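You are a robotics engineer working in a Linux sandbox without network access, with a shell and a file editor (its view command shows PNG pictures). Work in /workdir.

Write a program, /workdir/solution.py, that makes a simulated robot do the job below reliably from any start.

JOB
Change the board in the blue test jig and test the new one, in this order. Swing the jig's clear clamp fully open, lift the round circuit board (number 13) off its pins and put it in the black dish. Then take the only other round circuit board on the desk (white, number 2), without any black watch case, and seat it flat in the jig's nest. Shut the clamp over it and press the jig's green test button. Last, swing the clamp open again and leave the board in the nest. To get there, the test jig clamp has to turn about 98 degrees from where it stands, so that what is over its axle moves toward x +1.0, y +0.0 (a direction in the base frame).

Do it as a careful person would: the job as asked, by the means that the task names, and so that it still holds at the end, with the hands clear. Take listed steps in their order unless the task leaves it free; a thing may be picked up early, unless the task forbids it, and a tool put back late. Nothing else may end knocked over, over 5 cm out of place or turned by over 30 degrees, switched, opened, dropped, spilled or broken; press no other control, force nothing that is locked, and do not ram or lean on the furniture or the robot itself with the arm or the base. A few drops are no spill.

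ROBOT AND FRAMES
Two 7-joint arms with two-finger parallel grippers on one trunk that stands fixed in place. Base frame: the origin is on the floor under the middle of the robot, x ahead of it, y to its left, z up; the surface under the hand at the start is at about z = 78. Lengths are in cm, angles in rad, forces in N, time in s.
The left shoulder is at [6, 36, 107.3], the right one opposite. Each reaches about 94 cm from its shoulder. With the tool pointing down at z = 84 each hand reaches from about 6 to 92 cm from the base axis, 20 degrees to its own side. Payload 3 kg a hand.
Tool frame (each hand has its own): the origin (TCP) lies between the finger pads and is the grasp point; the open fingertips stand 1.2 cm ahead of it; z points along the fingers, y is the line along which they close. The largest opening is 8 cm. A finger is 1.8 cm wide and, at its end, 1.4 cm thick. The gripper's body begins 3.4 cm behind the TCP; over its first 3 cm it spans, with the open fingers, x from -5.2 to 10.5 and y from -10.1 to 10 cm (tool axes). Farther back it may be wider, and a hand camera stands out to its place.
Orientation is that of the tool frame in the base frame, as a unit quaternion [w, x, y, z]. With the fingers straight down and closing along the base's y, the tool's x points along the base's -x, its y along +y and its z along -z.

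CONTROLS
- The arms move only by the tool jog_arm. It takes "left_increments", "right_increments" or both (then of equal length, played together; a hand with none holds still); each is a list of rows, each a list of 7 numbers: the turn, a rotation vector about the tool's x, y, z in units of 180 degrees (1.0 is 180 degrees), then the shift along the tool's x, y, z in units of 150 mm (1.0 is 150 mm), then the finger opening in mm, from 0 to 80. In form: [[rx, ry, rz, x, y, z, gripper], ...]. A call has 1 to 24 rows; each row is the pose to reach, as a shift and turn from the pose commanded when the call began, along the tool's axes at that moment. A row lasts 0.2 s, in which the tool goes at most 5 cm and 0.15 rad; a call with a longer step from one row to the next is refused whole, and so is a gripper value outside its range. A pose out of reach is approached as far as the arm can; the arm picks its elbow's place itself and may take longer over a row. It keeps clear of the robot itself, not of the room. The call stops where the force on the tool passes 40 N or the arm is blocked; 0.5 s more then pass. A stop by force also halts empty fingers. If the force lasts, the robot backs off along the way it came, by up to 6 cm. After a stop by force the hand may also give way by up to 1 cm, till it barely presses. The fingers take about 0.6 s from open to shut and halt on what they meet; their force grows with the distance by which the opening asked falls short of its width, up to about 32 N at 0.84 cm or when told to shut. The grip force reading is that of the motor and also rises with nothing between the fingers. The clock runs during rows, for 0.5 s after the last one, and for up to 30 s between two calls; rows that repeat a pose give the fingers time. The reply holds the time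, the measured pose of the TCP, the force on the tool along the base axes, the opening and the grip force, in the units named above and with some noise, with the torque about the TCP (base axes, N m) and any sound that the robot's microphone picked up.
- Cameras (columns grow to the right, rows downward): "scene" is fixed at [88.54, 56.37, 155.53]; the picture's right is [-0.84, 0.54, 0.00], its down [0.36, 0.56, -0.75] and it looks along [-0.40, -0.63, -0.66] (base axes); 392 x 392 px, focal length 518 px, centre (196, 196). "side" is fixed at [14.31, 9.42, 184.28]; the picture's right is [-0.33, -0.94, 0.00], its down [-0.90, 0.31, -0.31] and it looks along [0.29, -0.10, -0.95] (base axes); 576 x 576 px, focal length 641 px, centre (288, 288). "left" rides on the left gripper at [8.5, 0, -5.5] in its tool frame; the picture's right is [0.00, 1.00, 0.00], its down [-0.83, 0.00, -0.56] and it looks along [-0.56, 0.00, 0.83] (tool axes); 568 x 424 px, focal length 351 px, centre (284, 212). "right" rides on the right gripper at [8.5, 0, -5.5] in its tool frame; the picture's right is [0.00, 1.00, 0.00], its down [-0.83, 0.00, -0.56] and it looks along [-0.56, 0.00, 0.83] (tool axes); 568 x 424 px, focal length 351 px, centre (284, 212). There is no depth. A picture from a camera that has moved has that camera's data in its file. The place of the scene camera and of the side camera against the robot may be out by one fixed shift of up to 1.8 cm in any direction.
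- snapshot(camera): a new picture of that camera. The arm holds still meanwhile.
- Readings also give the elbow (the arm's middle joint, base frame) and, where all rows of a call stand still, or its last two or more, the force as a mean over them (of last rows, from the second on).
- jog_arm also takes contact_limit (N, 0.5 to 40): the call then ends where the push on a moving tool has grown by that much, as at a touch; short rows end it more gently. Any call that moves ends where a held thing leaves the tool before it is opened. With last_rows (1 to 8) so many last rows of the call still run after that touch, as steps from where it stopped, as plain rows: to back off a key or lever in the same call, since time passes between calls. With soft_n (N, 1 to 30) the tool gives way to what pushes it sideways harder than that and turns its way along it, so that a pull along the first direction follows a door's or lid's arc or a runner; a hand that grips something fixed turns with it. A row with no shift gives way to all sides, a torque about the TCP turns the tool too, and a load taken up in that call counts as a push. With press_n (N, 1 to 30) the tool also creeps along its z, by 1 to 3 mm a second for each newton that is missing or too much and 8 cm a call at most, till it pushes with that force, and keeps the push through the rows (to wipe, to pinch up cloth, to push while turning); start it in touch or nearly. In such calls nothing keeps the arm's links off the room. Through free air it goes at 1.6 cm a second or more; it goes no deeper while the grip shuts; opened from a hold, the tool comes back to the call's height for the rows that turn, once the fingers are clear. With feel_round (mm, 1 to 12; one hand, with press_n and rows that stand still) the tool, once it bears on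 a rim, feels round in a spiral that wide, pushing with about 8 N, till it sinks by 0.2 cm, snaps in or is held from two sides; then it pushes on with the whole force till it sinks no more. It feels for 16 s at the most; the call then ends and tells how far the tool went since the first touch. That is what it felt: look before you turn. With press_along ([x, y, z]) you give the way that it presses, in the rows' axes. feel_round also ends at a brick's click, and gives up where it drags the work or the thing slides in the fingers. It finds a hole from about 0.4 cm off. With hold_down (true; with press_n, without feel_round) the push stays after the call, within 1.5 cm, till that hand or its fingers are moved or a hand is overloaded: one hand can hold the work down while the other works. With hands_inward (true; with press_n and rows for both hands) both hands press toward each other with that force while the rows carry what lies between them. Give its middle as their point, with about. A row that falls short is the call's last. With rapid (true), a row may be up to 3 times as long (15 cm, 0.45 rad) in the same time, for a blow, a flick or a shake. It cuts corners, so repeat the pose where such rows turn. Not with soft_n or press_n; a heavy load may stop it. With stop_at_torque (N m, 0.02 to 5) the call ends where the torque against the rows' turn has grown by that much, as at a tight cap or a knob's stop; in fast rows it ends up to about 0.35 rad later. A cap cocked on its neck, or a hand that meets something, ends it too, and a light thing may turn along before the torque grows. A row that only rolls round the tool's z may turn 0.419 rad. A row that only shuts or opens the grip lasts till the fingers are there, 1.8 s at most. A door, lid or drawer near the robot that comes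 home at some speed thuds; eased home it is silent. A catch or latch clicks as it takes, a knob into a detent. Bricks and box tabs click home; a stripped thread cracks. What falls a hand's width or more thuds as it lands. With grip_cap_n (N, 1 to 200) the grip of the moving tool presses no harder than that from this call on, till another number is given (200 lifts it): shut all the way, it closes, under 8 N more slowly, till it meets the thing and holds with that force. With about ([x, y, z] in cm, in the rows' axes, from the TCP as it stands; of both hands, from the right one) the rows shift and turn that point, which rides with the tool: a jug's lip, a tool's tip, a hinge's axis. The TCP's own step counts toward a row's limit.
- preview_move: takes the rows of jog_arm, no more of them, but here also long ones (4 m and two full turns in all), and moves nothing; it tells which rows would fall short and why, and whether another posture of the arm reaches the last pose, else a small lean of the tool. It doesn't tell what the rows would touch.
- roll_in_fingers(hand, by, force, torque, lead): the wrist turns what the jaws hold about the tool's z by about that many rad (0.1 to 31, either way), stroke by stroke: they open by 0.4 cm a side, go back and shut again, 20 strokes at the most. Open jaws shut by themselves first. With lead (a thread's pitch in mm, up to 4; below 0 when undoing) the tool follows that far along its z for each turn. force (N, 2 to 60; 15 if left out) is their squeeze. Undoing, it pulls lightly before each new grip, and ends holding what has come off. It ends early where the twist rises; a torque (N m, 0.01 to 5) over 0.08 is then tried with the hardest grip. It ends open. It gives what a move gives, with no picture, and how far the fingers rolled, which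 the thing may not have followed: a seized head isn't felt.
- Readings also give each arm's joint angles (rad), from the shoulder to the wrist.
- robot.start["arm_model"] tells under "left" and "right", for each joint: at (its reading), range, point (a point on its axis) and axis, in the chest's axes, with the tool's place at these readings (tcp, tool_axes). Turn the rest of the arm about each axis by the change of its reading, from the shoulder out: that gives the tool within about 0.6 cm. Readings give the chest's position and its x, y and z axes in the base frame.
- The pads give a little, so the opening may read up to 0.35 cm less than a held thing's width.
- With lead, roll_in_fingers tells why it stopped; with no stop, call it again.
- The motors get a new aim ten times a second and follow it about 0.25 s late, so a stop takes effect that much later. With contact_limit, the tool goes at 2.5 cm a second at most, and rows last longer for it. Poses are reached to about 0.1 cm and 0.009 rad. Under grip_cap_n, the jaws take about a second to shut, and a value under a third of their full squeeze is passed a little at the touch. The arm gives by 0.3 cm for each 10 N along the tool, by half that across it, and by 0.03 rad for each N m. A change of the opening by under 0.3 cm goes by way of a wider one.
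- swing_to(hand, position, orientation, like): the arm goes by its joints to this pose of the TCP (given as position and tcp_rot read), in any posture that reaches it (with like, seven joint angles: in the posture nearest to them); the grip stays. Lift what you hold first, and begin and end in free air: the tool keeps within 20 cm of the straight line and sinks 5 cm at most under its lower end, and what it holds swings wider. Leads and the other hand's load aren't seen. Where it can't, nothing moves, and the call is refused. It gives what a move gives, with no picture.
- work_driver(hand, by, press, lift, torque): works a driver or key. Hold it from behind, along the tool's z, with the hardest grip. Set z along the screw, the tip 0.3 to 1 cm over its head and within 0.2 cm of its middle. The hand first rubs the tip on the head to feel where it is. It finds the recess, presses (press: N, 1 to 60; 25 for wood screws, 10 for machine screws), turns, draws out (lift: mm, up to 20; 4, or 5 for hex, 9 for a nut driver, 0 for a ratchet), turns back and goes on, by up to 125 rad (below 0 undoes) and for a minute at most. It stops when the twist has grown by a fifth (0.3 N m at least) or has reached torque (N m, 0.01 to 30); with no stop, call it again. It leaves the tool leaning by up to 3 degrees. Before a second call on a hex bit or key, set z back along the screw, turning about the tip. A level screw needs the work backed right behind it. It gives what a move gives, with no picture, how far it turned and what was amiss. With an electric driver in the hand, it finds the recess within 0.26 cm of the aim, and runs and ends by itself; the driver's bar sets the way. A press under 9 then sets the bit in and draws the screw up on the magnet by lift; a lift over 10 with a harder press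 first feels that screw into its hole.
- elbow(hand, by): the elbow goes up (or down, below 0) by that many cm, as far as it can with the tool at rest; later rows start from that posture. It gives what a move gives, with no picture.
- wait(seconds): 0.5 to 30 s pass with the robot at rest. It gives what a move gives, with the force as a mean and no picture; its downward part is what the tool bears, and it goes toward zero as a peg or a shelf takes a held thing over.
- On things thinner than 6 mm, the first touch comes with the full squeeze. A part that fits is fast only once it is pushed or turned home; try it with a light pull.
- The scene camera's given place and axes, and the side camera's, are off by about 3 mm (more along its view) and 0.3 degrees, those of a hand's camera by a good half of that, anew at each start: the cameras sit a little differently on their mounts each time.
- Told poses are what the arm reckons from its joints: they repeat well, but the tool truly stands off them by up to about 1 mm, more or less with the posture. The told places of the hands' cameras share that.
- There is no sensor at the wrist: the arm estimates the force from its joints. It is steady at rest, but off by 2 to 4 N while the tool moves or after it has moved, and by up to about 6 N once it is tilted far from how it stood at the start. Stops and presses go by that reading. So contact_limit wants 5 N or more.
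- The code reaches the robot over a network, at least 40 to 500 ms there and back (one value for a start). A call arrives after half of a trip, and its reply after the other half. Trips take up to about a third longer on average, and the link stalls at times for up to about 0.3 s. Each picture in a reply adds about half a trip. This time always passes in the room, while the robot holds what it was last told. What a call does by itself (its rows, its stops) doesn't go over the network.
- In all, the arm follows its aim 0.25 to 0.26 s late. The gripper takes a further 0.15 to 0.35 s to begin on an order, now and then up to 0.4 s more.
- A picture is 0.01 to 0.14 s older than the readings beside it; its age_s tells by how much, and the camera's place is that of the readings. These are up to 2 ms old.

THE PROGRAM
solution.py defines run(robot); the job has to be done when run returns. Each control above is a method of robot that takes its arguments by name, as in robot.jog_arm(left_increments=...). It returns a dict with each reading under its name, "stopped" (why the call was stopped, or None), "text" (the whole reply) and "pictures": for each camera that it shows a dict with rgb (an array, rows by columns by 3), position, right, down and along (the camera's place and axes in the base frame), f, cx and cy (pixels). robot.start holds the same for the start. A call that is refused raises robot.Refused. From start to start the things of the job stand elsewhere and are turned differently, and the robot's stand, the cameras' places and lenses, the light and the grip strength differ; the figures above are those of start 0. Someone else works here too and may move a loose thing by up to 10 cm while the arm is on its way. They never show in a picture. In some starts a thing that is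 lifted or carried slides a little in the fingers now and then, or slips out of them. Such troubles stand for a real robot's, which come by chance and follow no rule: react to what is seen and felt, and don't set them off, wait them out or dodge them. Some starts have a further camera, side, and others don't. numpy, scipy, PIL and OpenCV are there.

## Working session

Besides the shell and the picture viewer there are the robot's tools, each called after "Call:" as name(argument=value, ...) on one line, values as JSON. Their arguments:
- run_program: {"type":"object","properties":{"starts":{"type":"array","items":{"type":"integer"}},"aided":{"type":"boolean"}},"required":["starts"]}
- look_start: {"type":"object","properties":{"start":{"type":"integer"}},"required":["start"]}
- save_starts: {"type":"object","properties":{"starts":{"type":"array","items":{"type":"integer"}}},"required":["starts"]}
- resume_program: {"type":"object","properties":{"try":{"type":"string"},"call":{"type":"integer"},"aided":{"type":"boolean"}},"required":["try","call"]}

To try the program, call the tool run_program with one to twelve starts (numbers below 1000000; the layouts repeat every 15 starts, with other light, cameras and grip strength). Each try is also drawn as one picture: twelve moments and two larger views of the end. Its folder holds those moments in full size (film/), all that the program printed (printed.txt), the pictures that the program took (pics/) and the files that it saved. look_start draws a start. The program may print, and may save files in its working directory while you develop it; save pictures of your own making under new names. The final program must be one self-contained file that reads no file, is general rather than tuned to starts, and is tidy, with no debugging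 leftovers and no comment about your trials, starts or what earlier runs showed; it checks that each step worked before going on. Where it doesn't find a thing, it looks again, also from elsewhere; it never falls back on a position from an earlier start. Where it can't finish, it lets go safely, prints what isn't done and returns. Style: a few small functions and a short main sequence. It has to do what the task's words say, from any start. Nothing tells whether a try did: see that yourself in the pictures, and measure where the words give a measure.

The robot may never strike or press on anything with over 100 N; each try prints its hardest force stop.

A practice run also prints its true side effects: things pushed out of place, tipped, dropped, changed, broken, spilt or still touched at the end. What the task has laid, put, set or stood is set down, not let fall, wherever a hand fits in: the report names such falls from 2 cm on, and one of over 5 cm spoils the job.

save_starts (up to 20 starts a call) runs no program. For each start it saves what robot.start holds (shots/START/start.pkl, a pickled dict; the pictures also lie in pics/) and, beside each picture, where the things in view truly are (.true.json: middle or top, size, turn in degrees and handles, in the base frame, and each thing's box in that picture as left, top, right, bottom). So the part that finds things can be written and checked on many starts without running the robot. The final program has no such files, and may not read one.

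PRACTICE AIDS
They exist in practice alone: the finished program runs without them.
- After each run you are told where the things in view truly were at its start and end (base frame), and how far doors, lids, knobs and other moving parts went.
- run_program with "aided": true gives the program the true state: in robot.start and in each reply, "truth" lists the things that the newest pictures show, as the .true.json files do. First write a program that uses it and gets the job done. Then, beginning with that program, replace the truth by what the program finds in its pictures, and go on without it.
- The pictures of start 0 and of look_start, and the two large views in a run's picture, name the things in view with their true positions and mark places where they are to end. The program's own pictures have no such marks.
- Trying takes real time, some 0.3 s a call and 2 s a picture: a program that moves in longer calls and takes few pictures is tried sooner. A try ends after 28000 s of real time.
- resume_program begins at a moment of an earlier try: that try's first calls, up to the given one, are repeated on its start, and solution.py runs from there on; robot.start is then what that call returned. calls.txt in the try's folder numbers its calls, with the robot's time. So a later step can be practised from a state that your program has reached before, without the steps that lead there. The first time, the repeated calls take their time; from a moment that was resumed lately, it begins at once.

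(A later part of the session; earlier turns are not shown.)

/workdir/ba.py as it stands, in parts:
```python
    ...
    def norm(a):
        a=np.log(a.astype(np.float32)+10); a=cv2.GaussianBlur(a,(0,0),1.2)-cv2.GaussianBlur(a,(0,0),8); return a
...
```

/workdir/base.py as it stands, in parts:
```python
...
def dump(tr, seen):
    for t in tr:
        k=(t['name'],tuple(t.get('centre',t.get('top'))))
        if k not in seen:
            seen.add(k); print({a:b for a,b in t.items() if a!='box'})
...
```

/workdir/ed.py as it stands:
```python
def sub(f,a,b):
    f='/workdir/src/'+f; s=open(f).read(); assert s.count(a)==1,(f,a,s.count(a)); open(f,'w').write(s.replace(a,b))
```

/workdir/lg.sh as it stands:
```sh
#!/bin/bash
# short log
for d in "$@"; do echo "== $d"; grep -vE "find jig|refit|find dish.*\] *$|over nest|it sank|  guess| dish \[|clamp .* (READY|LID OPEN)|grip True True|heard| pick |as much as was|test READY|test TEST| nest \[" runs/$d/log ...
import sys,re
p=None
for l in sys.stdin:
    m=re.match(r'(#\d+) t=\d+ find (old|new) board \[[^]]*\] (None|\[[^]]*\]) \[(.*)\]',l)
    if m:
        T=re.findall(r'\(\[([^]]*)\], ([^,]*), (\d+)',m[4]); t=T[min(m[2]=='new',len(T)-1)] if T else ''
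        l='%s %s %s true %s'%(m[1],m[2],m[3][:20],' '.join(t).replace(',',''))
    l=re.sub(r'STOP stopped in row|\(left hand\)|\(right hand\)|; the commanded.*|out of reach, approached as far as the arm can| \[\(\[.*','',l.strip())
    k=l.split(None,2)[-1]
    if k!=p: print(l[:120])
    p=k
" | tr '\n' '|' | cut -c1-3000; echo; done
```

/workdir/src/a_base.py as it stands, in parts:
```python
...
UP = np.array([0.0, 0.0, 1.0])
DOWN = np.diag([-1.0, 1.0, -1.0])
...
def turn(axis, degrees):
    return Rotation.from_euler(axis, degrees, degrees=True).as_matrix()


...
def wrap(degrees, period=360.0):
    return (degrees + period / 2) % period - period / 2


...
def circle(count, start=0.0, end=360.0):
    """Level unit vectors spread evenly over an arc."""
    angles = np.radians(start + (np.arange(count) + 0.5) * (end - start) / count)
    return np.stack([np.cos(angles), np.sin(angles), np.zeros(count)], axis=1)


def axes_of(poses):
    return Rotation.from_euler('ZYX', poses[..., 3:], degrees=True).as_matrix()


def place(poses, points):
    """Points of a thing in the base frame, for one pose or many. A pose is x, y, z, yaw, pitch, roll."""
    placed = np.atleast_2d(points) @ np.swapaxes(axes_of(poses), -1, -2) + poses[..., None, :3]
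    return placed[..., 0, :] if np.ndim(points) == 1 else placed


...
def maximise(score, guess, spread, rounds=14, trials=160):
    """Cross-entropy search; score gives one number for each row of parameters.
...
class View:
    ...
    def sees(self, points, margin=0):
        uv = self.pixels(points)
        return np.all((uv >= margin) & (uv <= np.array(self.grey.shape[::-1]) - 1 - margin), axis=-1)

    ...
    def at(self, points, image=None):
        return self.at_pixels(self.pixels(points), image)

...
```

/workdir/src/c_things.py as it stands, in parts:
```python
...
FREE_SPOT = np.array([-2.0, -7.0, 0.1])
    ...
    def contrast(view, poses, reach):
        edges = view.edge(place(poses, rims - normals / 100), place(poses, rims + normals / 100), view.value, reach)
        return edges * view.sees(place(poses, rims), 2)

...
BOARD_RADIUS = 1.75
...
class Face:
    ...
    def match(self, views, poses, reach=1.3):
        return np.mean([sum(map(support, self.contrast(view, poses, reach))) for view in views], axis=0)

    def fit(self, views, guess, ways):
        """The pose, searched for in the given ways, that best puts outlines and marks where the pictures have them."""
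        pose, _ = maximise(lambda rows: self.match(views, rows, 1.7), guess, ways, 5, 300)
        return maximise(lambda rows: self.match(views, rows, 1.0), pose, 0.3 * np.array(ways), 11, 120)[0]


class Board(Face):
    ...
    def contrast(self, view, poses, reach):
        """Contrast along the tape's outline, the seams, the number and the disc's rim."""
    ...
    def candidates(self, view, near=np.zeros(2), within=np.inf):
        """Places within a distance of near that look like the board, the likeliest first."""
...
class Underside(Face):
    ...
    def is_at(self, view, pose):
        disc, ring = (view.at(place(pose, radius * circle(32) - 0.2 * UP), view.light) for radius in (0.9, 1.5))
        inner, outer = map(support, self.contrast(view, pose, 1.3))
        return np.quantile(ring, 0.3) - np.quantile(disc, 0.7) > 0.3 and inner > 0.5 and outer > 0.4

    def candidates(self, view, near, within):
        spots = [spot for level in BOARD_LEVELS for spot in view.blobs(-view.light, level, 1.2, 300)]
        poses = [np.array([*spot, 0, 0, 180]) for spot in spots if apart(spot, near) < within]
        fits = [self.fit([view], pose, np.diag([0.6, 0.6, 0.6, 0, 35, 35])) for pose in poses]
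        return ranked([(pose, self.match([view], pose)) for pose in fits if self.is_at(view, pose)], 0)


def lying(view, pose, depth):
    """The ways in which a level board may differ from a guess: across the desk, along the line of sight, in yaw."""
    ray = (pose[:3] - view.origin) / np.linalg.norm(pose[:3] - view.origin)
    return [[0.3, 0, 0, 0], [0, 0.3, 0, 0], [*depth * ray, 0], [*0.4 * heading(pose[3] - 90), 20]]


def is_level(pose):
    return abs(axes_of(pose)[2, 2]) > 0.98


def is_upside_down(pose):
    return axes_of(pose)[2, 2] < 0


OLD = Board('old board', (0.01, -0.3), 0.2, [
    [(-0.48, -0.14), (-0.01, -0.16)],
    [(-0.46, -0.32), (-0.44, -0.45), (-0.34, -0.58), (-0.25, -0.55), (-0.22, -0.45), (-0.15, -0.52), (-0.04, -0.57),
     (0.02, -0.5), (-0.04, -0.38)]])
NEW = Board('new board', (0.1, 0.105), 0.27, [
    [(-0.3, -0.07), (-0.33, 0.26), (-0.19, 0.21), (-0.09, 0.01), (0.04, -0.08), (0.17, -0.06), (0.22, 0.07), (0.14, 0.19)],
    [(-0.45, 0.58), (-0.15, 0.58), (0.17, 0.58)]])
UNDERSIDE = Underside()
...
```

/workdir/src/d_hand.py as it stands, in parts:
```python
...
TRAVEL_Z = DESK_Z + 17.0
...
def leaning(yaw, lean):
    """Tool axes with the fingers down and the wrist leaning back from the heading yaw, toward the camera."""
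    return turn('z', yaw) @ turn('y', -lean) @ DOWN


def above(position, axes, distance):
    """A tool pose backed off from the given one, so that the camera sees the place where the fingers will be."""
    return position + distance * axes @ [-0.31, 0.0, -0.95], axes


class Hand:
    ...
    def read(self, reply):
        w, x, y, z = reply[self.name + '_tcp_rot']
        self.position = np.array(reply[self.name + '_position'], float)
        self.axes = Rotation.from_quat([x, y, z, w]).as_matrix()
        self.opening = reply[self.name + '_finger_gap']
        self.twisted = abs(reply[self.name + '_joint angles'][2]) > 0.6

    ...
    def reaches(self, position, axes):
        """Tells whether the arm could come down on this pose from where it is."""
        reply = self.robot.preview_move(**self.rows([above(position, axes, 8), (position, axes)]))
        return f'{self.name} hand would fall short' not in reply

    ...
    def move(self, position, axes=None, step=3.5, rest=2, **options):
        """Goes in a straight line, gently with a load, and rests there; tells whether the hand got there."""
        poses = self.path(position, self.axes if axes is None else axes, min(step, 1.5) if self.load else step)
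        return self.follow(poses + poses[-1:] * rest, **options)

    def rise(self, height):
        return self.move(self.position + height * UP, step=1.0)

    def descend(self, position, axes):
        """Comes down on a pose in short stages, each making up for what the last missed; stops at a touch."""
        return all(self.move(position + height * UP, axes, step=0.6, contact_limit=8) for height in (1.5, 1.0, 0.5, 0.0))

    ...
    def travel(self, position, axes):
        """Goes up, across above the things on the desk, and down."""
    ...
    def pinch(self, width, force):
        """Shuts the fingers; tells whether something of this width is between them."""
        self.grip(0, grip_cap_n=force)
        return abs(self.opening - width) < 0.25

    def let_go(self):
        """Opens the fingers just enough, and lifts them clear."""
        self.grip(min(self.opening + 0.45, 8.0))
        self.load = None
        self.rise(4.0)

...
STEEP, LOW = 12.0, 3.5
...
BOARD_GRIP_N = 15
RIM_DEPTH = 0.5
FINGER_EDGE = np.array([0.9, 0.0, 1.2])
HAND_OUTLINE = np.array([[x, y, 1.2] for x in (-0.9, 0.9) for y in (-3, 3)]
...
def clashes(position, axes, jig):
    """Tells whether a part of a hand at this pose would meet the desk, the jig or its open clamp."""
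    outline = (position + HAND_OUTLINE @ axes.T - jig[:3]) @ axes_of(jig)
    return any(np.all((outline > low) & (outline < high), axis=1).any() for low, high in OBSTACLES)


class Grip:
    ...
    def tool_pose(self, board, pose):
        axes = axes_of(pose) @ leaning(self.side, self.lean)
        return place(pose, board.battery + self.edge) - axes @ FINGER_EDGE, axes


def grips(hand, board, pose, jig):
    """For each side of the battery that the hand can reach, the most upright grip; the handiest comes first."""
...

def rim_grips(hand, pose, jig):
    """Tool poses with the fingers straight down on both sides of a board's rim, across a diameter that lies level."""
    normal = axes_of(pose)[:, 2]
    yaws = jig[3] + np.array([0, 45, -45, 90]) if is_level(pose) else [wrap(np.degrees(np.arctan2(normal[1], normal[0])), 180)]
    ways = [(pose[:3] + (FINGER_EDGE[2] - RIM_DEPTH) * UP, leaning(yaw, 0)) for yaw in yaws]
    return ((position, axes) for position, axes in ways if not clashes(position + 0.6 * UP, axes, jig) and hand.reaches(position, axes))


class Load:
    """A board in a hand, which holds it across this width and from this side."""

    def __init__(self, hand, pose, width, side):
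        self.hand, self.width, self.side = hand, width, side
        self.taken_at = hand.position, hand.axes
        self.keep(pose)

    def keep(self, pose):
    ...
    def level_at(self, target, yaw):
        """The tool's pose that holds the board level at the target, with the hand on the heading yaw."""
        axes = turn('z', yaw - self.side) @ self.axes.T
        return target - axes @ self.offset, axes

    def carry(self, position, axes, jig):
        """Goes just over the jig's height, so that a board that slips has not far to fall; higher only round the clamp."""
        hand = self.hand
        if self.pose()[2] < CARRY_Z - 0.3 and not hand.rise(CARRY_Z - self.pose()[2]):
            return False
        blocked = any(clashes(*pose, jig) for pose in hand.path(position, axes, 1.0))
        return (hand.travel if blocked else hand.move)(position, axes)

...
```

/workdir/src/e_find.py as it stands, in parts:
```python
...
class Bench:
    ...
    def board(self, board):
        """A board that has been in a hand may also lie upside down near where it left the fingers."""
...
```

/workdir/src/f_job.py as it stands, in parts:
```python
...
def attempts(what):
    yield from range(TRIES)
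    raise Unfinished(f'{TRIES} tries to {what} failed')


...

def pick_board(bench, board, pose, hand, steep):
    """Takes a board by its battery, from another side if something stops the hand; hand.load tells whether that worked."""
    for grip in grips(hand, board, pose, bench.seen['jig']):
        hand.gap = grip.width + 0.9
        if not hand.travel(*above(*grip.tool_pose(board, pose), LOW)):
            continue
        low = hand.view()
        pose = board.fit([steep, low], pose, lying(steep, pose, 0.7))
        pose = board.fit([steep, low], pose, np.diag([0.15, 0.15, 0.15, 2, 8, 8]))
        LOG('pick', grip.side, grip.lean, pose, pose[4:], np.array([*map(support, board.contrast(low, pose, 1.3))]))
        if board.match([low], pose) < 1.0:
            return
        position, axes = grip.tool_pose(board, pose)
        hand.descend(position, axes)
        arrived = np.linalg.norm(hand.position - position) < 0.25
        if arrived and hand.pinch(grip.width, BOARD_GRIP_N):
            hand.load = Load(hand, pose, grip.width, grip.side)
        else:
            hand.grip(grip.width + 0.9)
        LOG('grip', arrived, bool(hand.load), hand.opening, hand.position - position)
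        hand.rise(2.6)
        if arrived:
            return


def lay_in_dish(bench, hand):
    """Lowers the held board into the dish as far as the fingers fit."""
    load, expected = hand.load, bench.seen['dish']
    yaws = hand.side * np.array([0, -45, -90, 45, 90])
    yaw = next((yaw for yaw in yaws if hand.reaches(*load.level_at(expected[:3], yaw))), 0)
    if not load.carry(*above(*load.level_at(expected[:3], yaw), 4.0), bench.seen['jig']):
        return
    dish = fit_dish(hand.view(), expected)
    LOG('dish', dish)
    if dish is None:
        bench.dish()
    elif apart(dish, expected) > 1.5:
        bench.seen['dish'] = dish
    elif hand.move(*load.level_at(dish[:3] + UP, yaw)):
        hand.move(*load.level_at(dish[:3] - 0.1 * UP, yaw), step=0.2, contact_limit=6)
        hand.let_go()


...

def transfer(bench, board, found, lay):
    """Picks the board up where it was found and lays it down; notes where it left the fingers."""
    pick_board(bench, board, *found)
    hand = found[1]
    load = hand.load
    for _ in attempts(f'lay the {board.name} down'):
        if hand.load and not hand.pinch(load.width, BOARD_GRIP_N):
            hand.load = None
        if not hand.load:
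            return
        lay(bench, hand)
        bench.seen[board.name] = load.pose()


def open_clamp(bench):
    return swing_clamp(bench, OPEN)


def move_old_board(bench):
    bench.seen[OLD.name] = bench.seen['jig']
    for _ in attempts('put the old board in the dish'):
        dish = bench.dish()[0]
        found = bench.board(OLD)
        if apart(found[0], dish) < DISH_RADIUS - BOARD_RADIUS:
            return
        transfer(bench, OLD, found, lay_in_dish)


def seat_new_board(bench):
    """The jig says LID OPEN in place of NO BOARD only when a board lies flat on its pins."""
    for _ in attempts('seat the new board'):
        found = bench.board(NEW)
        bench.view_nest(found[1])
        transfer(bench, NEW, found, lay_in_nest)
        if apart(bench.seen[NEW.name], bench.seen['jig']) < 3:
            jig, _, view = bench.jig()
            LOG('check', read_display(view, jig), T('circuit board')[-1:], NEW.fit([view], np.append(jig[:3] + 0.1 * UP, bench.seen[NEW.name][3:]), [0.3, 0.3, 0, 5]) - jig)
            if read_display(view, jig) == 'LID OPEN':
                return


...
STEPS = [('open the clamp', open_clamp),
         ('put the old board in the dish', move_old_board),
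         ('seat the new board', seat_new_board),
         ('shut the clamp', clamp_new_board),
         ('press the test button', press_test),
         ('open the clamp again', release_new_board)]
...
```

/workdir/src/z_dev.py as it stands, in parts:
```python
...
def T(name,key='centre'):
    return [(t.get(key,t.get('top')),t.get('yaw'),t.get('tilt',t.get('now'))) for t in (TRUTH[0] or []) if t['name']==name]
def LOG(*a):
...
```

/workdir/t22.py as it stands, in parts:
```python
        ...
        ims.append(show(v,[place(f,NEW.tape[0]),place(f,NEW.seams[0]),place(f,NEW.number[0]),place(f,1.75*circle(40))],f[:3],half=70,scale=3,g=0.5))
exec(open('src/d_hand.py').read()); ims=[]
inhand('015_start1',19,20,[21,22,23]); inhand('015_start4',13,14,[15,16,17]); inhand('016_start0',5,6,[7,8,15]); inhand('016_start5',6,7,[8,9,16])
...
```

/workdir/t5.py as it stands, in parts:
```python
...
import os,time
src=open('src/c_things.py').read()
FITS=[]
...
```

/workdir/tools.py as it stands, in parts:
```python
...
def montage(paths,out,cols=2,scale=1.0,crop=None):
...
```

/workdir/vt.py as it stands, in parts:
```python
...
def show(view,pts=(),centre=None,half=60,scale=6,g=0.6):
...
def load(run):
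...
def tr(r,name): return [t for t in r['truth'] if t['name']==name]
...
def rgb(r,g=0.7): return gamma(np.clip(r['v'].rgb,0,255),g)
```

```bash
cd /workdir && cat > t26.py <<'E'
from vt import *
import os
ex=[]; ims=[]
for run in ('028_start14','028_start10','028_start0','027_start10','027_start13','027_start12','025_start9','025_start11'):
    R=load(run); seen={}
    for j,r in enumerate(R):
        if r['cam'] not in('left','right') or not r['truth']: continue
        for t in tr(r,'circuit board'):
            if t['tilt']>60:
                c=np.array(t['centre']); v=r['v']; d=np.linalg.norm(v.origin-c)
                if v.sees(c,25) and d<30: seen.setdefault(tuple(c),[]).append((d,j,t['tilt']))
                del r['v'] if False else None
    for c,L in seen.items():
        L.sort(); print(run,c,[(round(d),j,t) for d,j,t in L[:6]])
        for d,j,t in (L[0],L[len(L)//2]):
            ims.append(show(R[j]['v'],centre=c,half=50,scale=2)); ex.append((run,j,c,t))
pickle.dump(ex,open('under.pkl','wb'))
montage(ims,'o.png',cols=6)
E
sed -i "/del r\['v'\]/d" t26.py; python3 t26.py
```

```text
028_start14 (np.float64(75.2), np.float64(-12.4), np.float64(79.0)) [(26, 20, 142)]
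028_start10 (np.float64(52.5), np.float64(22.5), np.float64(78.9)) [(26, 85, 150), (27, 16, 150), (27, 24, 150)]
028_start0 (np.float64(66.5), np.float64(-14.8), np.float64(78.4)) [(29, 118, 180), (29, 117, 180)]
027_start10 (np.float64(61.7), np.float64(19.9), np.float64(82.4)) [(26, 25, 180), (27, 12, 180), (28, 28, 180), (29, 47, 180)]
027_start13 (np.float64(69.9), np.float64(-8.2), np.float64(78.4)) [(25, 244, 180), (26, 150, 180), (27, 149, 180), (27, 243, 180)]
```

View /workdir/o.png

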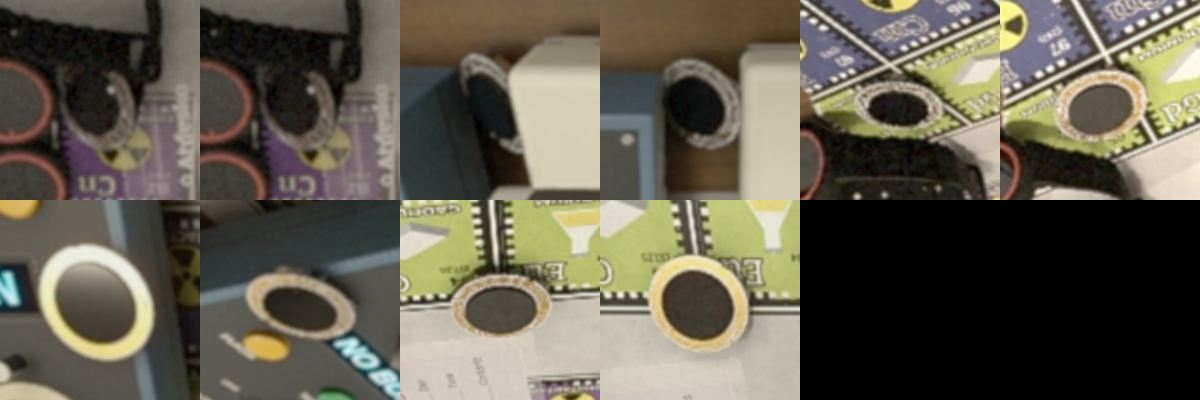

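```bash
cd /workdir && cat > t27.py <<'E'
from vt import *
import time
ex=pickle.load(open('under.pkl','rb')); last=None
def st(v,f):
    disc, ring = (v.at(place(f, radius * circle(32) - 0.2 * UP), v.light) for radius in (0.9, 1.5))
    g=v.at(place(f, 1.45 * circle(32) - 0.2 * UP), v.green)
    return np.array([*map(support,UNDERSIDE.contrast(v,f,1.3)),np.quantile(ring, 0.3) - np.quantile(disc, 0.7),np.median(g),np.median(ring),np.quantile(disc,.9)-np.quantile(disc,.1)])
for run,j,c,t in sorted(set(ex)):
    if run!=last: R=load(run); last=run
    v=R[j]['v']; p=np.r_[c,0,0,180]; t0=time.time()
    f,_=maximise(lambda r:UNDERSIDE.match([v],r,1.5),p,[.5,.5,.3,0,45,45],12,600)
    C=UNDERSIDE.candidates(v,p,12)
    print(run,j,np.array(c),t,'best',f[:3],st(v,f),round(time.time()-t0,1))
    for k in C[:4]: print('     ',k,st(v,k))
E
python3 t27.py
```

```text
027_start10 25 [61.7 19.9 82.4] 180 best [61.71 20.   82.76] [0.96 1.02 0.93 0.04 0.18 1.07] 2.0
      [ 61.7   19.99  82.74   0.    -3.44 174.48] [0.97 1.01 0.92 0.04 0.18 1.07]
027_start10 28 [61.7 19.9 82.4] 180 best [61.88 19.91 82.66] [ 1.09  0.89  1.4  -0.1  -0.31  0.21] 1.8
      [ 61.17  19.2   81.98   0.     3.48 174.78] [ 1.05  0.77  1.4  -0.09 -0.31  0.2 ]
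      [ 57.94  15.94  78.9    0.    10.88 167.76] [ 0.78  0.79  1.26 -0.08 -0.38  0.21]
027_start13 149 [69.9 -8.2 78.4] 180 best [69.98 -8.21 78.58] [ 1.21  0.66  1.47 -0.12 -0.06  0.12] 2.6
      [ 69.95  -8.17  78.67   0.    -4.16 176.06] [ 1.21  0.66  1.46 -0.12 -0.07  0.11]
      [ 76.77 -17.5   82.39   0.    -0.41 180.51] [ 1.16  0.61  0.81 -0.49 -1.44  0.24]
      [ 73.71 -18.23  81.76   0.    -0.35 176.67] [ 0.95  0.51  0.41 -0.51 -1.39  0.65]
027_start13 244 [69.9 -8.2 78.4] 180 best [69.74 -8.23 78.72] [ 1.    0.73  0.94 -0.14 -0.47  0.09] 2.4
      [ 70.    -8.24  78.52   0.    -3.28 179.33] [ 1.01  0.72  0.97 -0.14 -0.46  0.1 ]
      [ 66.41  -8.03  81.38   0.     6.75 181.39] [ 0.78  0.54  0.95 -0.1  -0.38  0.33]
      [ 71.86 -19.89  81.75   0.    34.24 208.25] [ 0.76  0.53  0.5  -0.44 -1.4   0.4 ]
028_start0 117 [ 66.5 -14.8  78.4] 180 best [ 66.32 -14.8   78.85] [ 1.03  0.8   0.92 -0.17 -0.46  0.07] 2.4
      [ 66.04 -14.73  79.16   0.    -2.16 178.67] [ 1.03  0.8   0.93 -0.17 -0.46  0.08]
      [ 74.16 -18.87  82.19   0.     4.72 181.28] [ 1.02  0.73  0.57 -0.57 -1.36  0.17]
      [ 74.49 -22.59  81.78   0.     4.64 181.68] [ 0.94  0.75  0.55 -0.56 -1.12  0.3 ]
      [ 69.17 -22.29  82.42   0.   -24.95 190.6 ] [ 0.78  0.83  0.76 -0.39 -1.15  0.91]
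028_start0 118 [ 66.5 -14.8  78.4] 180 best [ 66.4  -14.8   78.56] [ 1.17  0.84  1.46 -0.03 -0.65  0.26] 2.2
      [ 66.25 -14.65  78.7    0.     1.34 177.86] [ 1.2   0.82  1.5  -0.03 -0.62  0.25]
      [ 71.94 -25.68  81.91   0.    21.94 202.48] [ 0.93  0.81  0.36 -0.49 -1.29  0.83]
      [ 74.53 -17.14  81.18   0.     3.02 182.28] [ 0.89  0.76  0.42 -0.53 -1.15  0.18]
      [ 65.95 -26.17  82.66   0.   -13.15 168.75] [ 1.    0.59  0.95 -0.26 -0.82  1.2 ]
028_start10 16 [52.5 22.5 78.9] 150 best [52.46 22.48 79.22] [ 0.91  0.7   1.   -0.01 -0.85  0.12] 2.1
      [ 52.99  22.44  78.14   0.    -6.15 208.44] [ 0.9   0.61  0.87 -0.01 -0.87  0.12]
028_start10 85 [52.5 22.5 78.9] 150 best [52.46 22.54 79.1 ] [ 0.79  0.51  0.72  0.01 -0.87  0.26] 1.0
      [ 52.78  22.16  78.55   0.     0.18 207.59] [ 0.78  0.48  0.61  0.01 -0.85  0.25]
028_start14 20 [ 75.2 -12.4  79. ] 142 best [ 75.15 -12.53  79.18] [ 0.7   0.54  0.24 -0.06 -1.07  0.26] 2.4
      [ 75.79 -21.81  81.84   0.     1.45 181.62] [ 1.05  0.57  0.97 -0.57 -1.19  0.13]
      [ 72.31 -22.12  81.83   0.     0.55 179.55] [ 0.96  0.58  0.43 -0.55 -1.18  0.62]
      [ 78.3  -24.28  78.07   0.    -4.34 170.44] [ 0.8   0.69  1.13 -0.58 -1.01  0.09]
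      [ 77.53 -17.96  78.86   0.    20.06 219.44] [ 0.57  0.45  0.36 -0.03 -1.27  0.44]
```

```bash
cd /workdir && python3 - <<'E'
from ed import sub
sub('c_things.py','''        disc, ring = (view.at(place(pose, radius * circle(32) - 0.2 * UP), view.light) for radius in (0.9, 1.5))
        inner, outer = map(support, self.contrast(view, pose, 1.3))
        return np.quantile(ring, 0.3) - np.quantile(disc, 0.7) > 0.3 and inner > 0.5 and outer > 0.4
''','''        """Tells whether a picture shows it at the pose; the ring round a watch's black face is red, not pale."""
        disc, ring = (place(pose, radius * circle(32) - 0.2 * UP) for radius in (0.9, 1.48))
        paler = np.quantile(view.at(ring, view.light), 0.3) - np.quantile(view.at(disc, view.light), 0.7)
        inner, outer = map(support, self.contrast(view, pose, 1.3))
        return paler > 0.15 and np.median(view.at(ring, view.green)) > -0.25 and inner > 0.6 and outer > 0.45
''')
s=open('src/d_hand.py').read()
a=s.index('def rim_grips'); b=s.index('class Load')
s=s[:a]+'''def rim_grips(hand, pose, jig):
    """Ways to hold a board with the fingers straight down on both sides of its rim, across a diameter that lies level."""
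    normal = axes_of(pose)[:, 2]
    yaws = jig[3] + np.array([0, 45, -45, 90]) if is_level(pose) else [wrap(np.degrees(np.arctan2(normal[1], normal[0])), 180)]
    position = pose[:3] + RIM_AHEAD * UP
    return (yaw for yaw in yaws if not clashes(position + 0.6 * UP, leaning(yaw, 0), jig) and hand.reaches(position, leaning(yaw, 0)))


'''+s[b:]
s=s.replace('RIM_DEPTH = 0.5\n','RIM_WIDTH, RIM_AHEAD = 2 * BOARD_RADIUS, 0.7\nMEETING_POINT = np.array([45.0, 0.0, TRAVEL_Z])\n')
open('src/d_hand.py','w').write(s)

s=open('src/f_job.py').read()
a=s.index('def pick_board'); b=s.index('def lay_in_dish')
s=s[:a]+'''def take(hand, position, axes, pose, width, side):
    """Comes down on a board and lifts it; tells whether the fingers got there, and hand.load whether they hold it."""
    hand.descend(position, axes)
    arrived = np.linalg.norm(hand.position - position) < 0.25
    if arrived and hand.pinch(width, BOARD_GRIP_N):
        hand.load = Load(hand, pose, width, side)
    else:
        hand.grip(width + 0.9)
    LOG('grip', arrived, bool(hand.load), hand.opening, hand.position - position)
    hand.rise(2.6)
    return arrived


def take_by_battery(bench, board, pose, hand, steep):
    """Tries one side of the battery after another; False tells that something is in the way on all of them."""
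    for grip in grips(hand, board, pose, bench.seen['jig']):
        hand.gap = grip.width + 0.9
        if not hand.travel(*above(*grip.tool_pose(board, pose), LOW)):
            continue
        low = hand.view()
        pose = board.fit([steep, low], pose, lying(steep, pose, 0.7))
        pose = board.fit([steep, low], pose, np.diag([0.15, 0.15, 0.15, 2, 8, 8]))
        LOG('pick', grip.side, grip.lean, pose, pose[4:], np.array([*map(support, board.contrast(low, pose, 1.3))]))
        if board.match([low], pose) < 1.0 or take(hand, *grip.tool_pose(board, pose), pose, grip.width, grip.side):
            return True
    return False


def take_by_rim(bench, pose, hand):
    for yaw in rim_grips(hand, pose, bench.seen['jig']):
        position, axes = pose[:3] + RIM_AHEAD * UP, leaning(yaw, 0)
        hand.gap = RIM_WIDTH + 0.9
        LOG('rim', yaw, pose, pose[4:])
        if hand.travel(position + 4 * UP, axes) and take(hand, position, axes, np.array([*pose[:3], yaw, 0, 0]), RIM_WIDTH, 0):
            return


def turn_over(giver, taker):
    """Passes a board that is held by its rim to the other hand, which faces the first and so holds it the other way up."""
    def facing(hand, distance):
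        axes = turn('x', -90 * hand.side) @ DOWN @ turn('z', 45)
        return MEETING_POINT - (RIM_AHEAD + distance) * axes[:, 2], axes

    taker.gap = RIM_WIDTH + 1.2
    met = (taker.travel(*facing(taker, 8)) and giver.travel(*facing(giver, 0))
           and taker.move(*facing(taker, 0), step=0.6, contact_limit=10))
    LOG('met', met, taker.position, giver.position)
    if met and taker.pinch(RIM_WIDTH, BOARD_GRIP_N):
        giver.grip(RIM_WIDTH + 1.2)
        angles = Rotation.from_matrix(taker.axes @ DOWN).as_euler('ZYX', degrees=True)
        giver.load, taker.load = None, Load(taker, np.append(MEETING_POINT, angles), RIM_WIDTH, 0)
    else:
        taker.grip(RIM_WIDTH + 1.2)
    LOG('handed', bool(taker.load), taker.opening, T('circuit board'))
    for hand in sorted((giver, taker), key=lambda hand: bool(hand.load)):
        hand.move(*facing(hand, 8))
        hand.move(MEETING_POINT + [0, (12 if hand.load else 30) * hand.side, 0], DOWN)


def lay_on_panel(bench, hand):
    """Sets the held board on a bare part of the jig, where it lies flat and the fingers have room."""
    load, jig = hand.load, bench.seen['jig']
    position, axes = load.level_at(place(jig, FREE_SPOT), jig[3])
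    if load.carry(position + 2.5 * UP, axes, jig):
        hand.descend(position, axes)
        hand.let_go()


'''+s[b:]
a=s.index('def transfer'); b=s.index('def open_clamp')
s=s[:a]+'''def pick_up(bench, board, pose, hand, view):
    """Takes a board by its battery if that can be got at, else by its rim; the new board is turned face up."""
    if is_upside_down(pose) or not take_by_battery(bench, board, pose, hand, view):
        take_by_rim(bench, pose, hand)
    if hand.load and board is NEW and is_upside_down(pose) and is_level(pose):
        turn_over(hand, next(other for other in bench.hands if other is not hand))


def put_down(bench, board):
    """Lays the held board where it belongs, and notes where it left the fingers."""
    for hand in [hand for hand in bench.hands if hand.load]:
        load = hand.load
        lay = lay_in_dish if board is OLD else lay_on_panel if load.width == RIM_WIDTH else lay_in_nest
        for _ in attempts(f'lay the {board.name} down'):
            if hand.load and hand.pinch(load.width, BOARD_GRIP_N):
                lay(bench, hand)
                bench.seen[board.name] = load.pose()
            else:
                hand.load = None
                break


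'''+s[b:]
s=s.replace('''        transfer(bench, OLD, found, lay_in_dish)
''','''        pick_up(bench, OLD, *found)
        put_down(bench, OLD)
''').replace('''        transfer(bench, NEW, found, lay_in_nest)
''','''        pick_up(bench, NEW, *found)
        put_down(bench, NEW)
''')
open('src/f_job.py','w').write(s)
E
cat > exp/flip.py <<'E'


def flip_first(bench):
    bench.jig()
    pose, hand, view = bench.board(NEW)
    take_by_rim(bench, pose, hand)
    turn_over(hand, next(other for other in bench.hands if other is not hand))
    put_down(bench, NEW)

STEPS.insert(2, ('flip', flip_first))
E
./e.sh flip
```

```text
1062 solution.py
```

Call:
run_program(starts=[3], aided=true)

```text
start 3: the program ran to its end; ended at 474 s after 228 calls; force stops 1, the hardest at 43 N; side effects: none; picture: runs/029_start3/film.png
truly, at the start (base frame, cm): test jig clamp middle [66.7, 16.5, 83.7], turned to 0.0 degrees (shut 0.0, open 100.0); circuit board middle [66.7, 16.5, 82.5], turned -90.0 degrees; parts dish middle [40.5, 25.8, 79.2], turned -58.0 degrees; circuit board middle [74.6, -15.7, 79.5], turned -90.0 degrees; test jig nest top [66.7, 16.5, 82.0], turned -90.0 degrees; test jig test button middle [58.4, 13.5, 82.1], slid to -0.0 (shut 0.0, open 0.2); wristwatch middle [67.1, -15.2, 80.2], turned -90.0 degrees; build list middle [56.0, -25.7, 78.0], its own corners [[51.8, -14.5, 78.0], [48.9, -35.3, 78.0], [60.3, -36.9, 78.0], [63.2, -16.1, 78.0]], 100% lying open; first part of the stud strap middle [68.2, -11.7, 79.6], turned to -0.3 degrees (shut -40.0, open 40.0); first part of the holed strap middle [69.4, -17.8, 79.6], turned to 0.3 degrees (shut -40.0, open 40.0); second part of the stud strap middle [70.2, -10.5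, 79.1], turned to -0.1 degrees (shut -40.0, open 40.0); test jig erase button middle [58.4, 9.1, 82.1], slid to -0.0 (shut 0.0, open 0.2); charger power switch middle [53.7, 44.9, 81.7], slid to 0.0 (shut 0.0, open 1.2); charger middle [56.5, 36.5, 79.7], turned -90.0 degrees; test jig flash button middle [58.4, 17.9, 82.1], slid to -0.0 (shut 0.0, open 0.2); test jig power switch middle [54.5, 12.9, 82.7], slid to 1.2 (shut 0.0, open 1.2)
truly, at the end (base frame, cm): test jig clamp middle [70.5, 16.6, 87.1], turned to 100.0 degrees (shut 0.0, open 100.0); circuit board middle [40.2, 26.3, 78.8], turned -86.0 degrees; parts dish middle [40.2, 26.3, 79.2], turned -56.0 degrees; circuit board middle [66.2, 16.5, 82.5], turned -130.0 degrees; test jig nest top [66.2, 16.5, 82.0], turned -89.0 degrees; test jig test button middle [57.9, 13.4, 82.1], slid to -0.0 (shut 0.0, open 0.2); charger power switch middle [53.7, 44.9, 81.7], slid to 0.0 (shut 0.0, open 1.2); charger middle [56.5, 36.5, 79.7], turned -90.0 degrees; top gift box lid middle [73.2, -44.5, 94.5], turned to -0.0 degrees (shut 0.0, open 150.0); top gift box middle [73.4, -44.6, 91.8], turned -96.0 degrees; build list middle [56.0, -25.7, 78.0], its own corners [[51.8, -14.5, 78.0], [48.9, -35.3, 78.0], [60.3, -36.9, 78.0], [63.2, -16.1, 78.0]], 100% lying open; test jig flash button middle [57.8, 17.8, 82.1], slid to -0.0 (shut 0.0, open 0.2); middle gift box lid middle [73.6, -44.1, 89.0], turned to -0.0 degrees (shut 0.0, open 150.0); test jig power switch middle [54.0, 12.7, 82.7], slid to 1.2 (shut 0.0, open 1.2); middle gift box middle [73.8, -44.1, 86.3], turned -94.0 degrees; twin-tip probe middle [68.0, 39.9, 78.6], turned -90.0 degrees
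truly, parts that move: test jig clamp turns from 0 (shut) to 100 (open) degrees: 0 at the start, 0 to 100 on the way, 100 at the end; test jig test button slides from 0 (shut) to 2 (open) mm: -0 at the start, -0 to 2 on the way, -0 at the end; first part of the stud strap turns from -40 (shut) to 40 (open) degrees: -0.3 at the start, -0.4 to -0.3 on the way, -0.4 at the end; first part of the holed strap turns from -40 (shut) to 40 (open) degrees: 0.3 at the start, 0.3 to 0.7 on the way, 0.7 at the end; second part of the stud strap turns from -40 (shut) to 40 (open) degrees: -0.1 at the start, -0.1 to -0.1 on the way, -0.1 at the end; test jig erase button slides from 0 (shut) to 2 (open) mm: -0 at the start, -0 to -0 on the way, -0 at the end; charger power switch slides from 0 (shut) to 12 (open) mm: 0 at the start, 0 to 0 on the way, 0 at the end; test jig flash button slides from 0 (shut) to 2 (open) mm: -0 at the start, -0 to -0 on the way, -0 at the end
```

```bash
cd /workdir && ./lg.sh 029_start3; grep -n "force\|stop" runs/029_start3/calls.txt | head
```

```text
== 029_start3
#9 old [66.47 16.49 82.66 8 true 66.7 16.5 82.5 -90.0 0|#11 t=85    4 : the force on the tool passed its limit at 43 N (the readings|#15 old [40.11 26.26 78.81 9 true 40.2 26.3 78.8 -86.0 0|#20 new [ 74.6 -15.62 79.6 1 true 74.6 -15.7 79.5 -90.0 0|#20 t=147 rim -0.05 [ 74.6 -15.62 79.6 130.55] [ 1.68 -0.73]|#20 t=179    19 : the held thing left the tool|#20 t=179 met False [44.87 8.61 95.04] [53.05 -4.63 94.95]|#20 t=181 handed False 4.75|#21 t=209    right hand : row 3 (row 3: the arm is stretched; short by 1.4 cm and 0.052|#22 new None true 60.1 -2.6 78.4 -80.0 0|#30 new [ 60.07 -2.61 78.54  true 60.1 -2.6 78.4 -80.0 0|#34 t=338 check NO BOARD|#36 new [66.83 16.43 82.26 9 true 66.8 16.5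 82.5 -129.0 3|#40 t=390 check LID OPEN|#45 t=442 clamp -0.50 FAIL|
```

View /workdir/runs/029_start3/film.png

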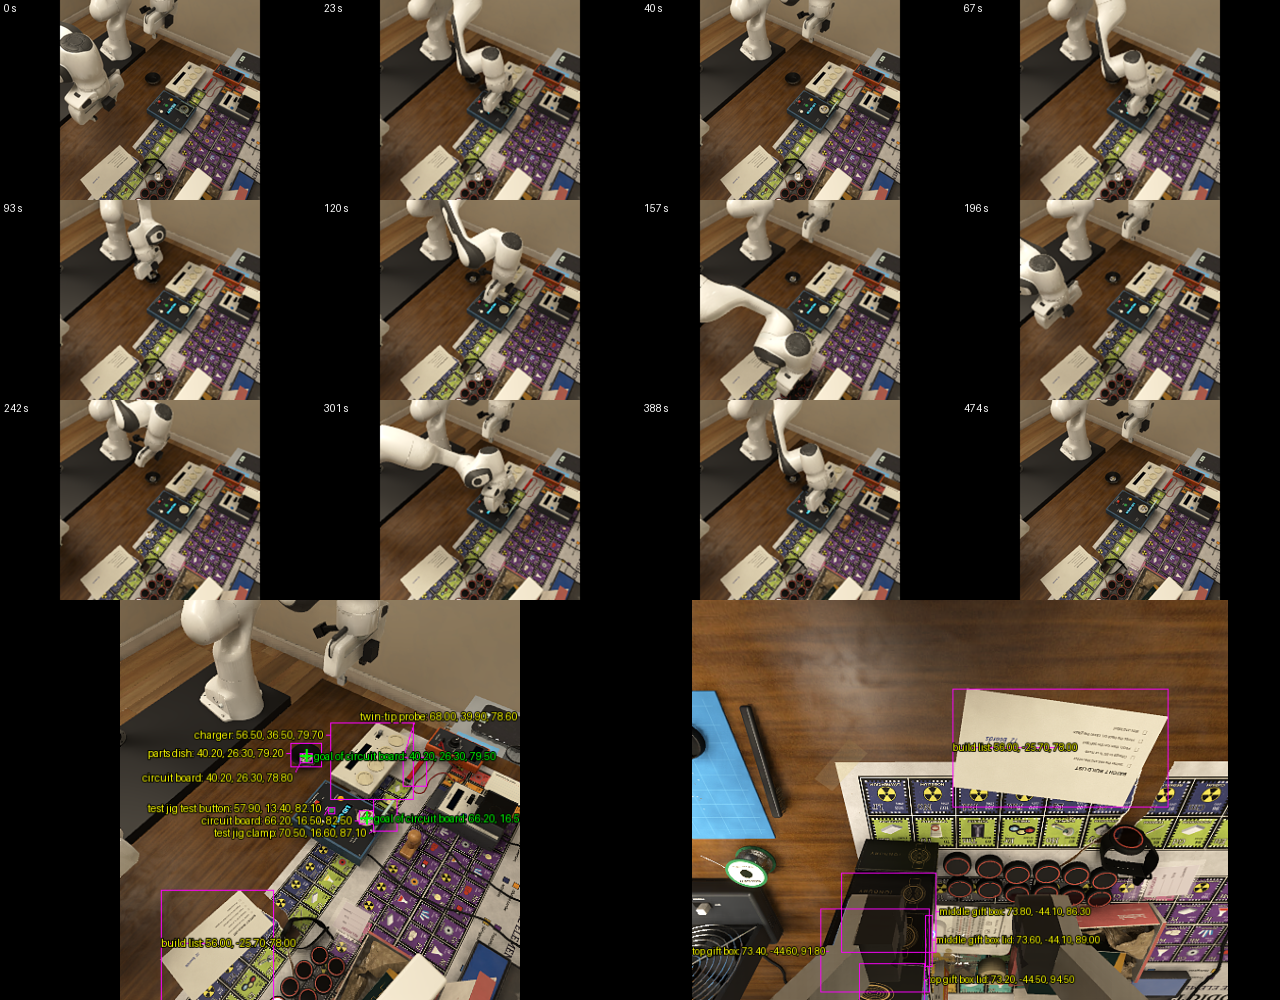

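```bash
cd /workdir && sed -n '/#9 /,/#15 /p' runs/029_start3/log.txt | cut -c1-200; sed -n '/#20 /,/#21 /p' runs/029_start3/log.txt | cut -c1-200; awk '$0~/ (7[0-9]|8[0-9]|9[0-5])\.[0-9]+ s/' runs/029_start3/calls.txt | cut -c1-200 | head -20; sed -n 30,50p runs/029_start3/calls.txt | cut -c1-160
```

```text
#9 t=57   guess [66.75 16.49 82.15 89.87] [66.47 16.49 82.66 89.35] [-0.08 2.98] [0.59 0.27 0.28 0.41]
#9 t=57 find old board [66.72 16.52 82.38 -0.01] [66.47 16.49 82.66 89.35] [([66.7, 16.5, 82.5], -90.0, 0) ([74.6, -15.7, 79.5], -90.0, 0)]
#10 t=62 pick -90 21 [66.63 16.49 82.45 89.2 ] [0.27 1.87] [0.41 0.29 0.23 0.47]
#10 t=72 grip True True 2.83 [-0.04 -0.  0. ]
#11 t=81 dish [ 40.57  25.73  80.  -180. ]
#11 t=85   STOP stopped in row 4 (left hand): the force on the tool passed its limit at 43 N (the readings
#12 t=91 dish [ 40.27  26.21  80.  -180. ]
#13 t=106 find dish [ 40.5  25.86  80.  -180. ] [ 40.15  26.28  80.  -180. ] 
#15 t=115   guess [39.85 26.27 79.67 94.97] [40.11 26.26 78.81 94.1 ] [ 1.1 -1.82] [0.6 0.29 0.28 0.91]
#20 t=147   guess [ 74.26 -15.65 80.21 129.83] [ 74.6 -15.62 79.6 130.55] [ 1.68 -0.73] [0.63 0.46 0.47 0.86]
#20 t=147 find new board [ 73.08 -15.8  82.69 133.45] [ 74.6 -15.62 79.6 130.55] [([40.2, 26.3, 78.8], -86.0, 0) ([74.6, -15.7, 79.5], -90.0, 0)]
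#20 t=147 rim -0.05 [ 74.6 -15.62 79.6 130.55] [ 1.68 -0.73]
#20 t=167 grip True True 3.38 [-0.02 -0.  0.04]
#20 t=179   STOP stopped in row 19 (right hand): the held thing left the tool; the commanded pose is now th
#20 t=179 met False [44.87 8.61 95.04] [53.05 -4.63 94.95]
#20 t=181 handed False 4.75 [([40.2, 26.3, 78.8], -86.0, 0) ([60.1, -2.6, 78.4], -80.0, 0)]
#21 t=209    right hand out of reach, approached as far as the arm can: row 3 (row 3: the arm is stretched; short by 1.4 cm and 0.052
37 70.8 s jog_arm
38 72.4 s jog_arm
39 74.1 s jog_arm
40 75.7 s jog_arm
41 75.8 s preview_move
42 80.7 s jog_arm
43 80.8 s snapshot
44 85.1 s jog_arm
45 86.7 s jog_arm
46 86.8 s preview_move
47 89.1 s jog_arm
48 90.7 s jog_arm
49 90.8 s snapshot
50 92.6 s jog_arm
51 94.9 s jog_arm
30 57.9 s preview_move
31 62.1 s jog_arm
32 62.2 s snapshot
33 64.8 s jog_arm
34 66.1 s jog_arm
35 67.3 s jog_arm
36 68.6 s jog_arm
37 70.8 s jog_arm
38 72.4 s jog_arm
39 74.1 s jog_arm
40 75.7 s jog_arm
41 75.8 s preview_move
42 80.7 s jog_arm
43 80.8 s snapshot
44 85.1 s jog_arm
45 86.7 s jog_arm
46 86.8 s preview_move
47 89.1 s jog_arm
48 90.7 s jog_arm
49 90.8 s snapshot
50 92.6 s jog_arm
```

```bash
cd /workdir && cat > t28.py <<'E'
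from vt import *
R=load('029_start3')
for j in (9,10,11,12):
    l=R[j]['last']; print(j,R[j]['tag'],l['left_position'],l['left_tcp_rot'],l['left_joint angles'],l['left_elbow'],l['left_contact_force'],tr(R[j],'parts dish'))
montage([rgb(R[j]) for j in (10,11)],'o.png',cols=2)
E
python3 t28.py; ls runs/029_start3 runs/029_start3/film
```

```text
9 take_by_battery<pick_up<move_old_board [66.76, 16.49, 87.71] [0.159, 0.004, 0.987, -0.002] [0.25, 0.45, 0.047, 2.094, -0.356, 0.307, 0.604] [26.39, 30.4, 132.2] [1.2, -1.7, -0.4] [{'name': 'parts dish', 'centre': [40.5, 25.8, 79.2], 'size': [8.9, 8.7, 2.4], 'yaw': -58.0, 'tilt': 0, 'foot_top_z': [78.0, 80.4]}]
10 lay_in_dish<put_down<move_old_board [40.44, 25.98, 85.5] [0.181, 0.0, 0.983, 0.001] [0.853, 0.007, -0.798, 2.777, -1.827, 0.017, 1.881] [14.4, 35.4, 138.89] [1.3, -0.8, 0.6] [{'name': 'parts dish', 'centre': [40.5, 25.8, 79.2], 'size': [8.9, 8.7, 2.4], 'yaw': -58.0, 'tilt': 0, 'foot_top_z': [78.0, 80.4]}]
11 lay_in_dish<put_down<move_old_board [40.38, 25.86, 85.55] [0.181, 0.0, 0.984, 0.001] [-0.229, 0.0, 0.288, 2.786, -1.803, 0.024, 1.857] [14.19, 35.5, 138.9] [0.8, -0.2, -0.4] [{'name': 'parts dish', 'centre': [40.2, 26.3, 79.2], 'size': [8.9, 8.7, 2.4], 'yaw': -56.0, 'tilt': 0, 'foot_top_z': [78.0, 80.4]}]
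12 examine<find<dish [39.34, 25.84, 97.11] [-0.143, -0.004, 0.99, -0.002] [0.651, -0.325, -0.394, 2.634, -0.04, 1.084, 0.325] [5.59, 40.3, 139.72] [0.4, -0.4, -1.0] [{'name': 'parts dish', 'centre': [40.2, 26.3, 79.2], 'size': [8.9, 8.7, 2.4], 'yaw': -56.0, 'tilt': 0, 'foot_top_z': [78.0, 80.4]}]
runs/029_start3:
calls.txt
film
film.png
log.txt
pics
printed.txt
rec.pkl
solution.py

runs/029_start3/film:
00_0s.png
01_23s.png
02_40s.png
03_67s.png
04_93s.png
05_120s.png
06_157s.png
07_196s.png
08_242s.png
09_301s.png
10_388s.png
11_474s.png
```

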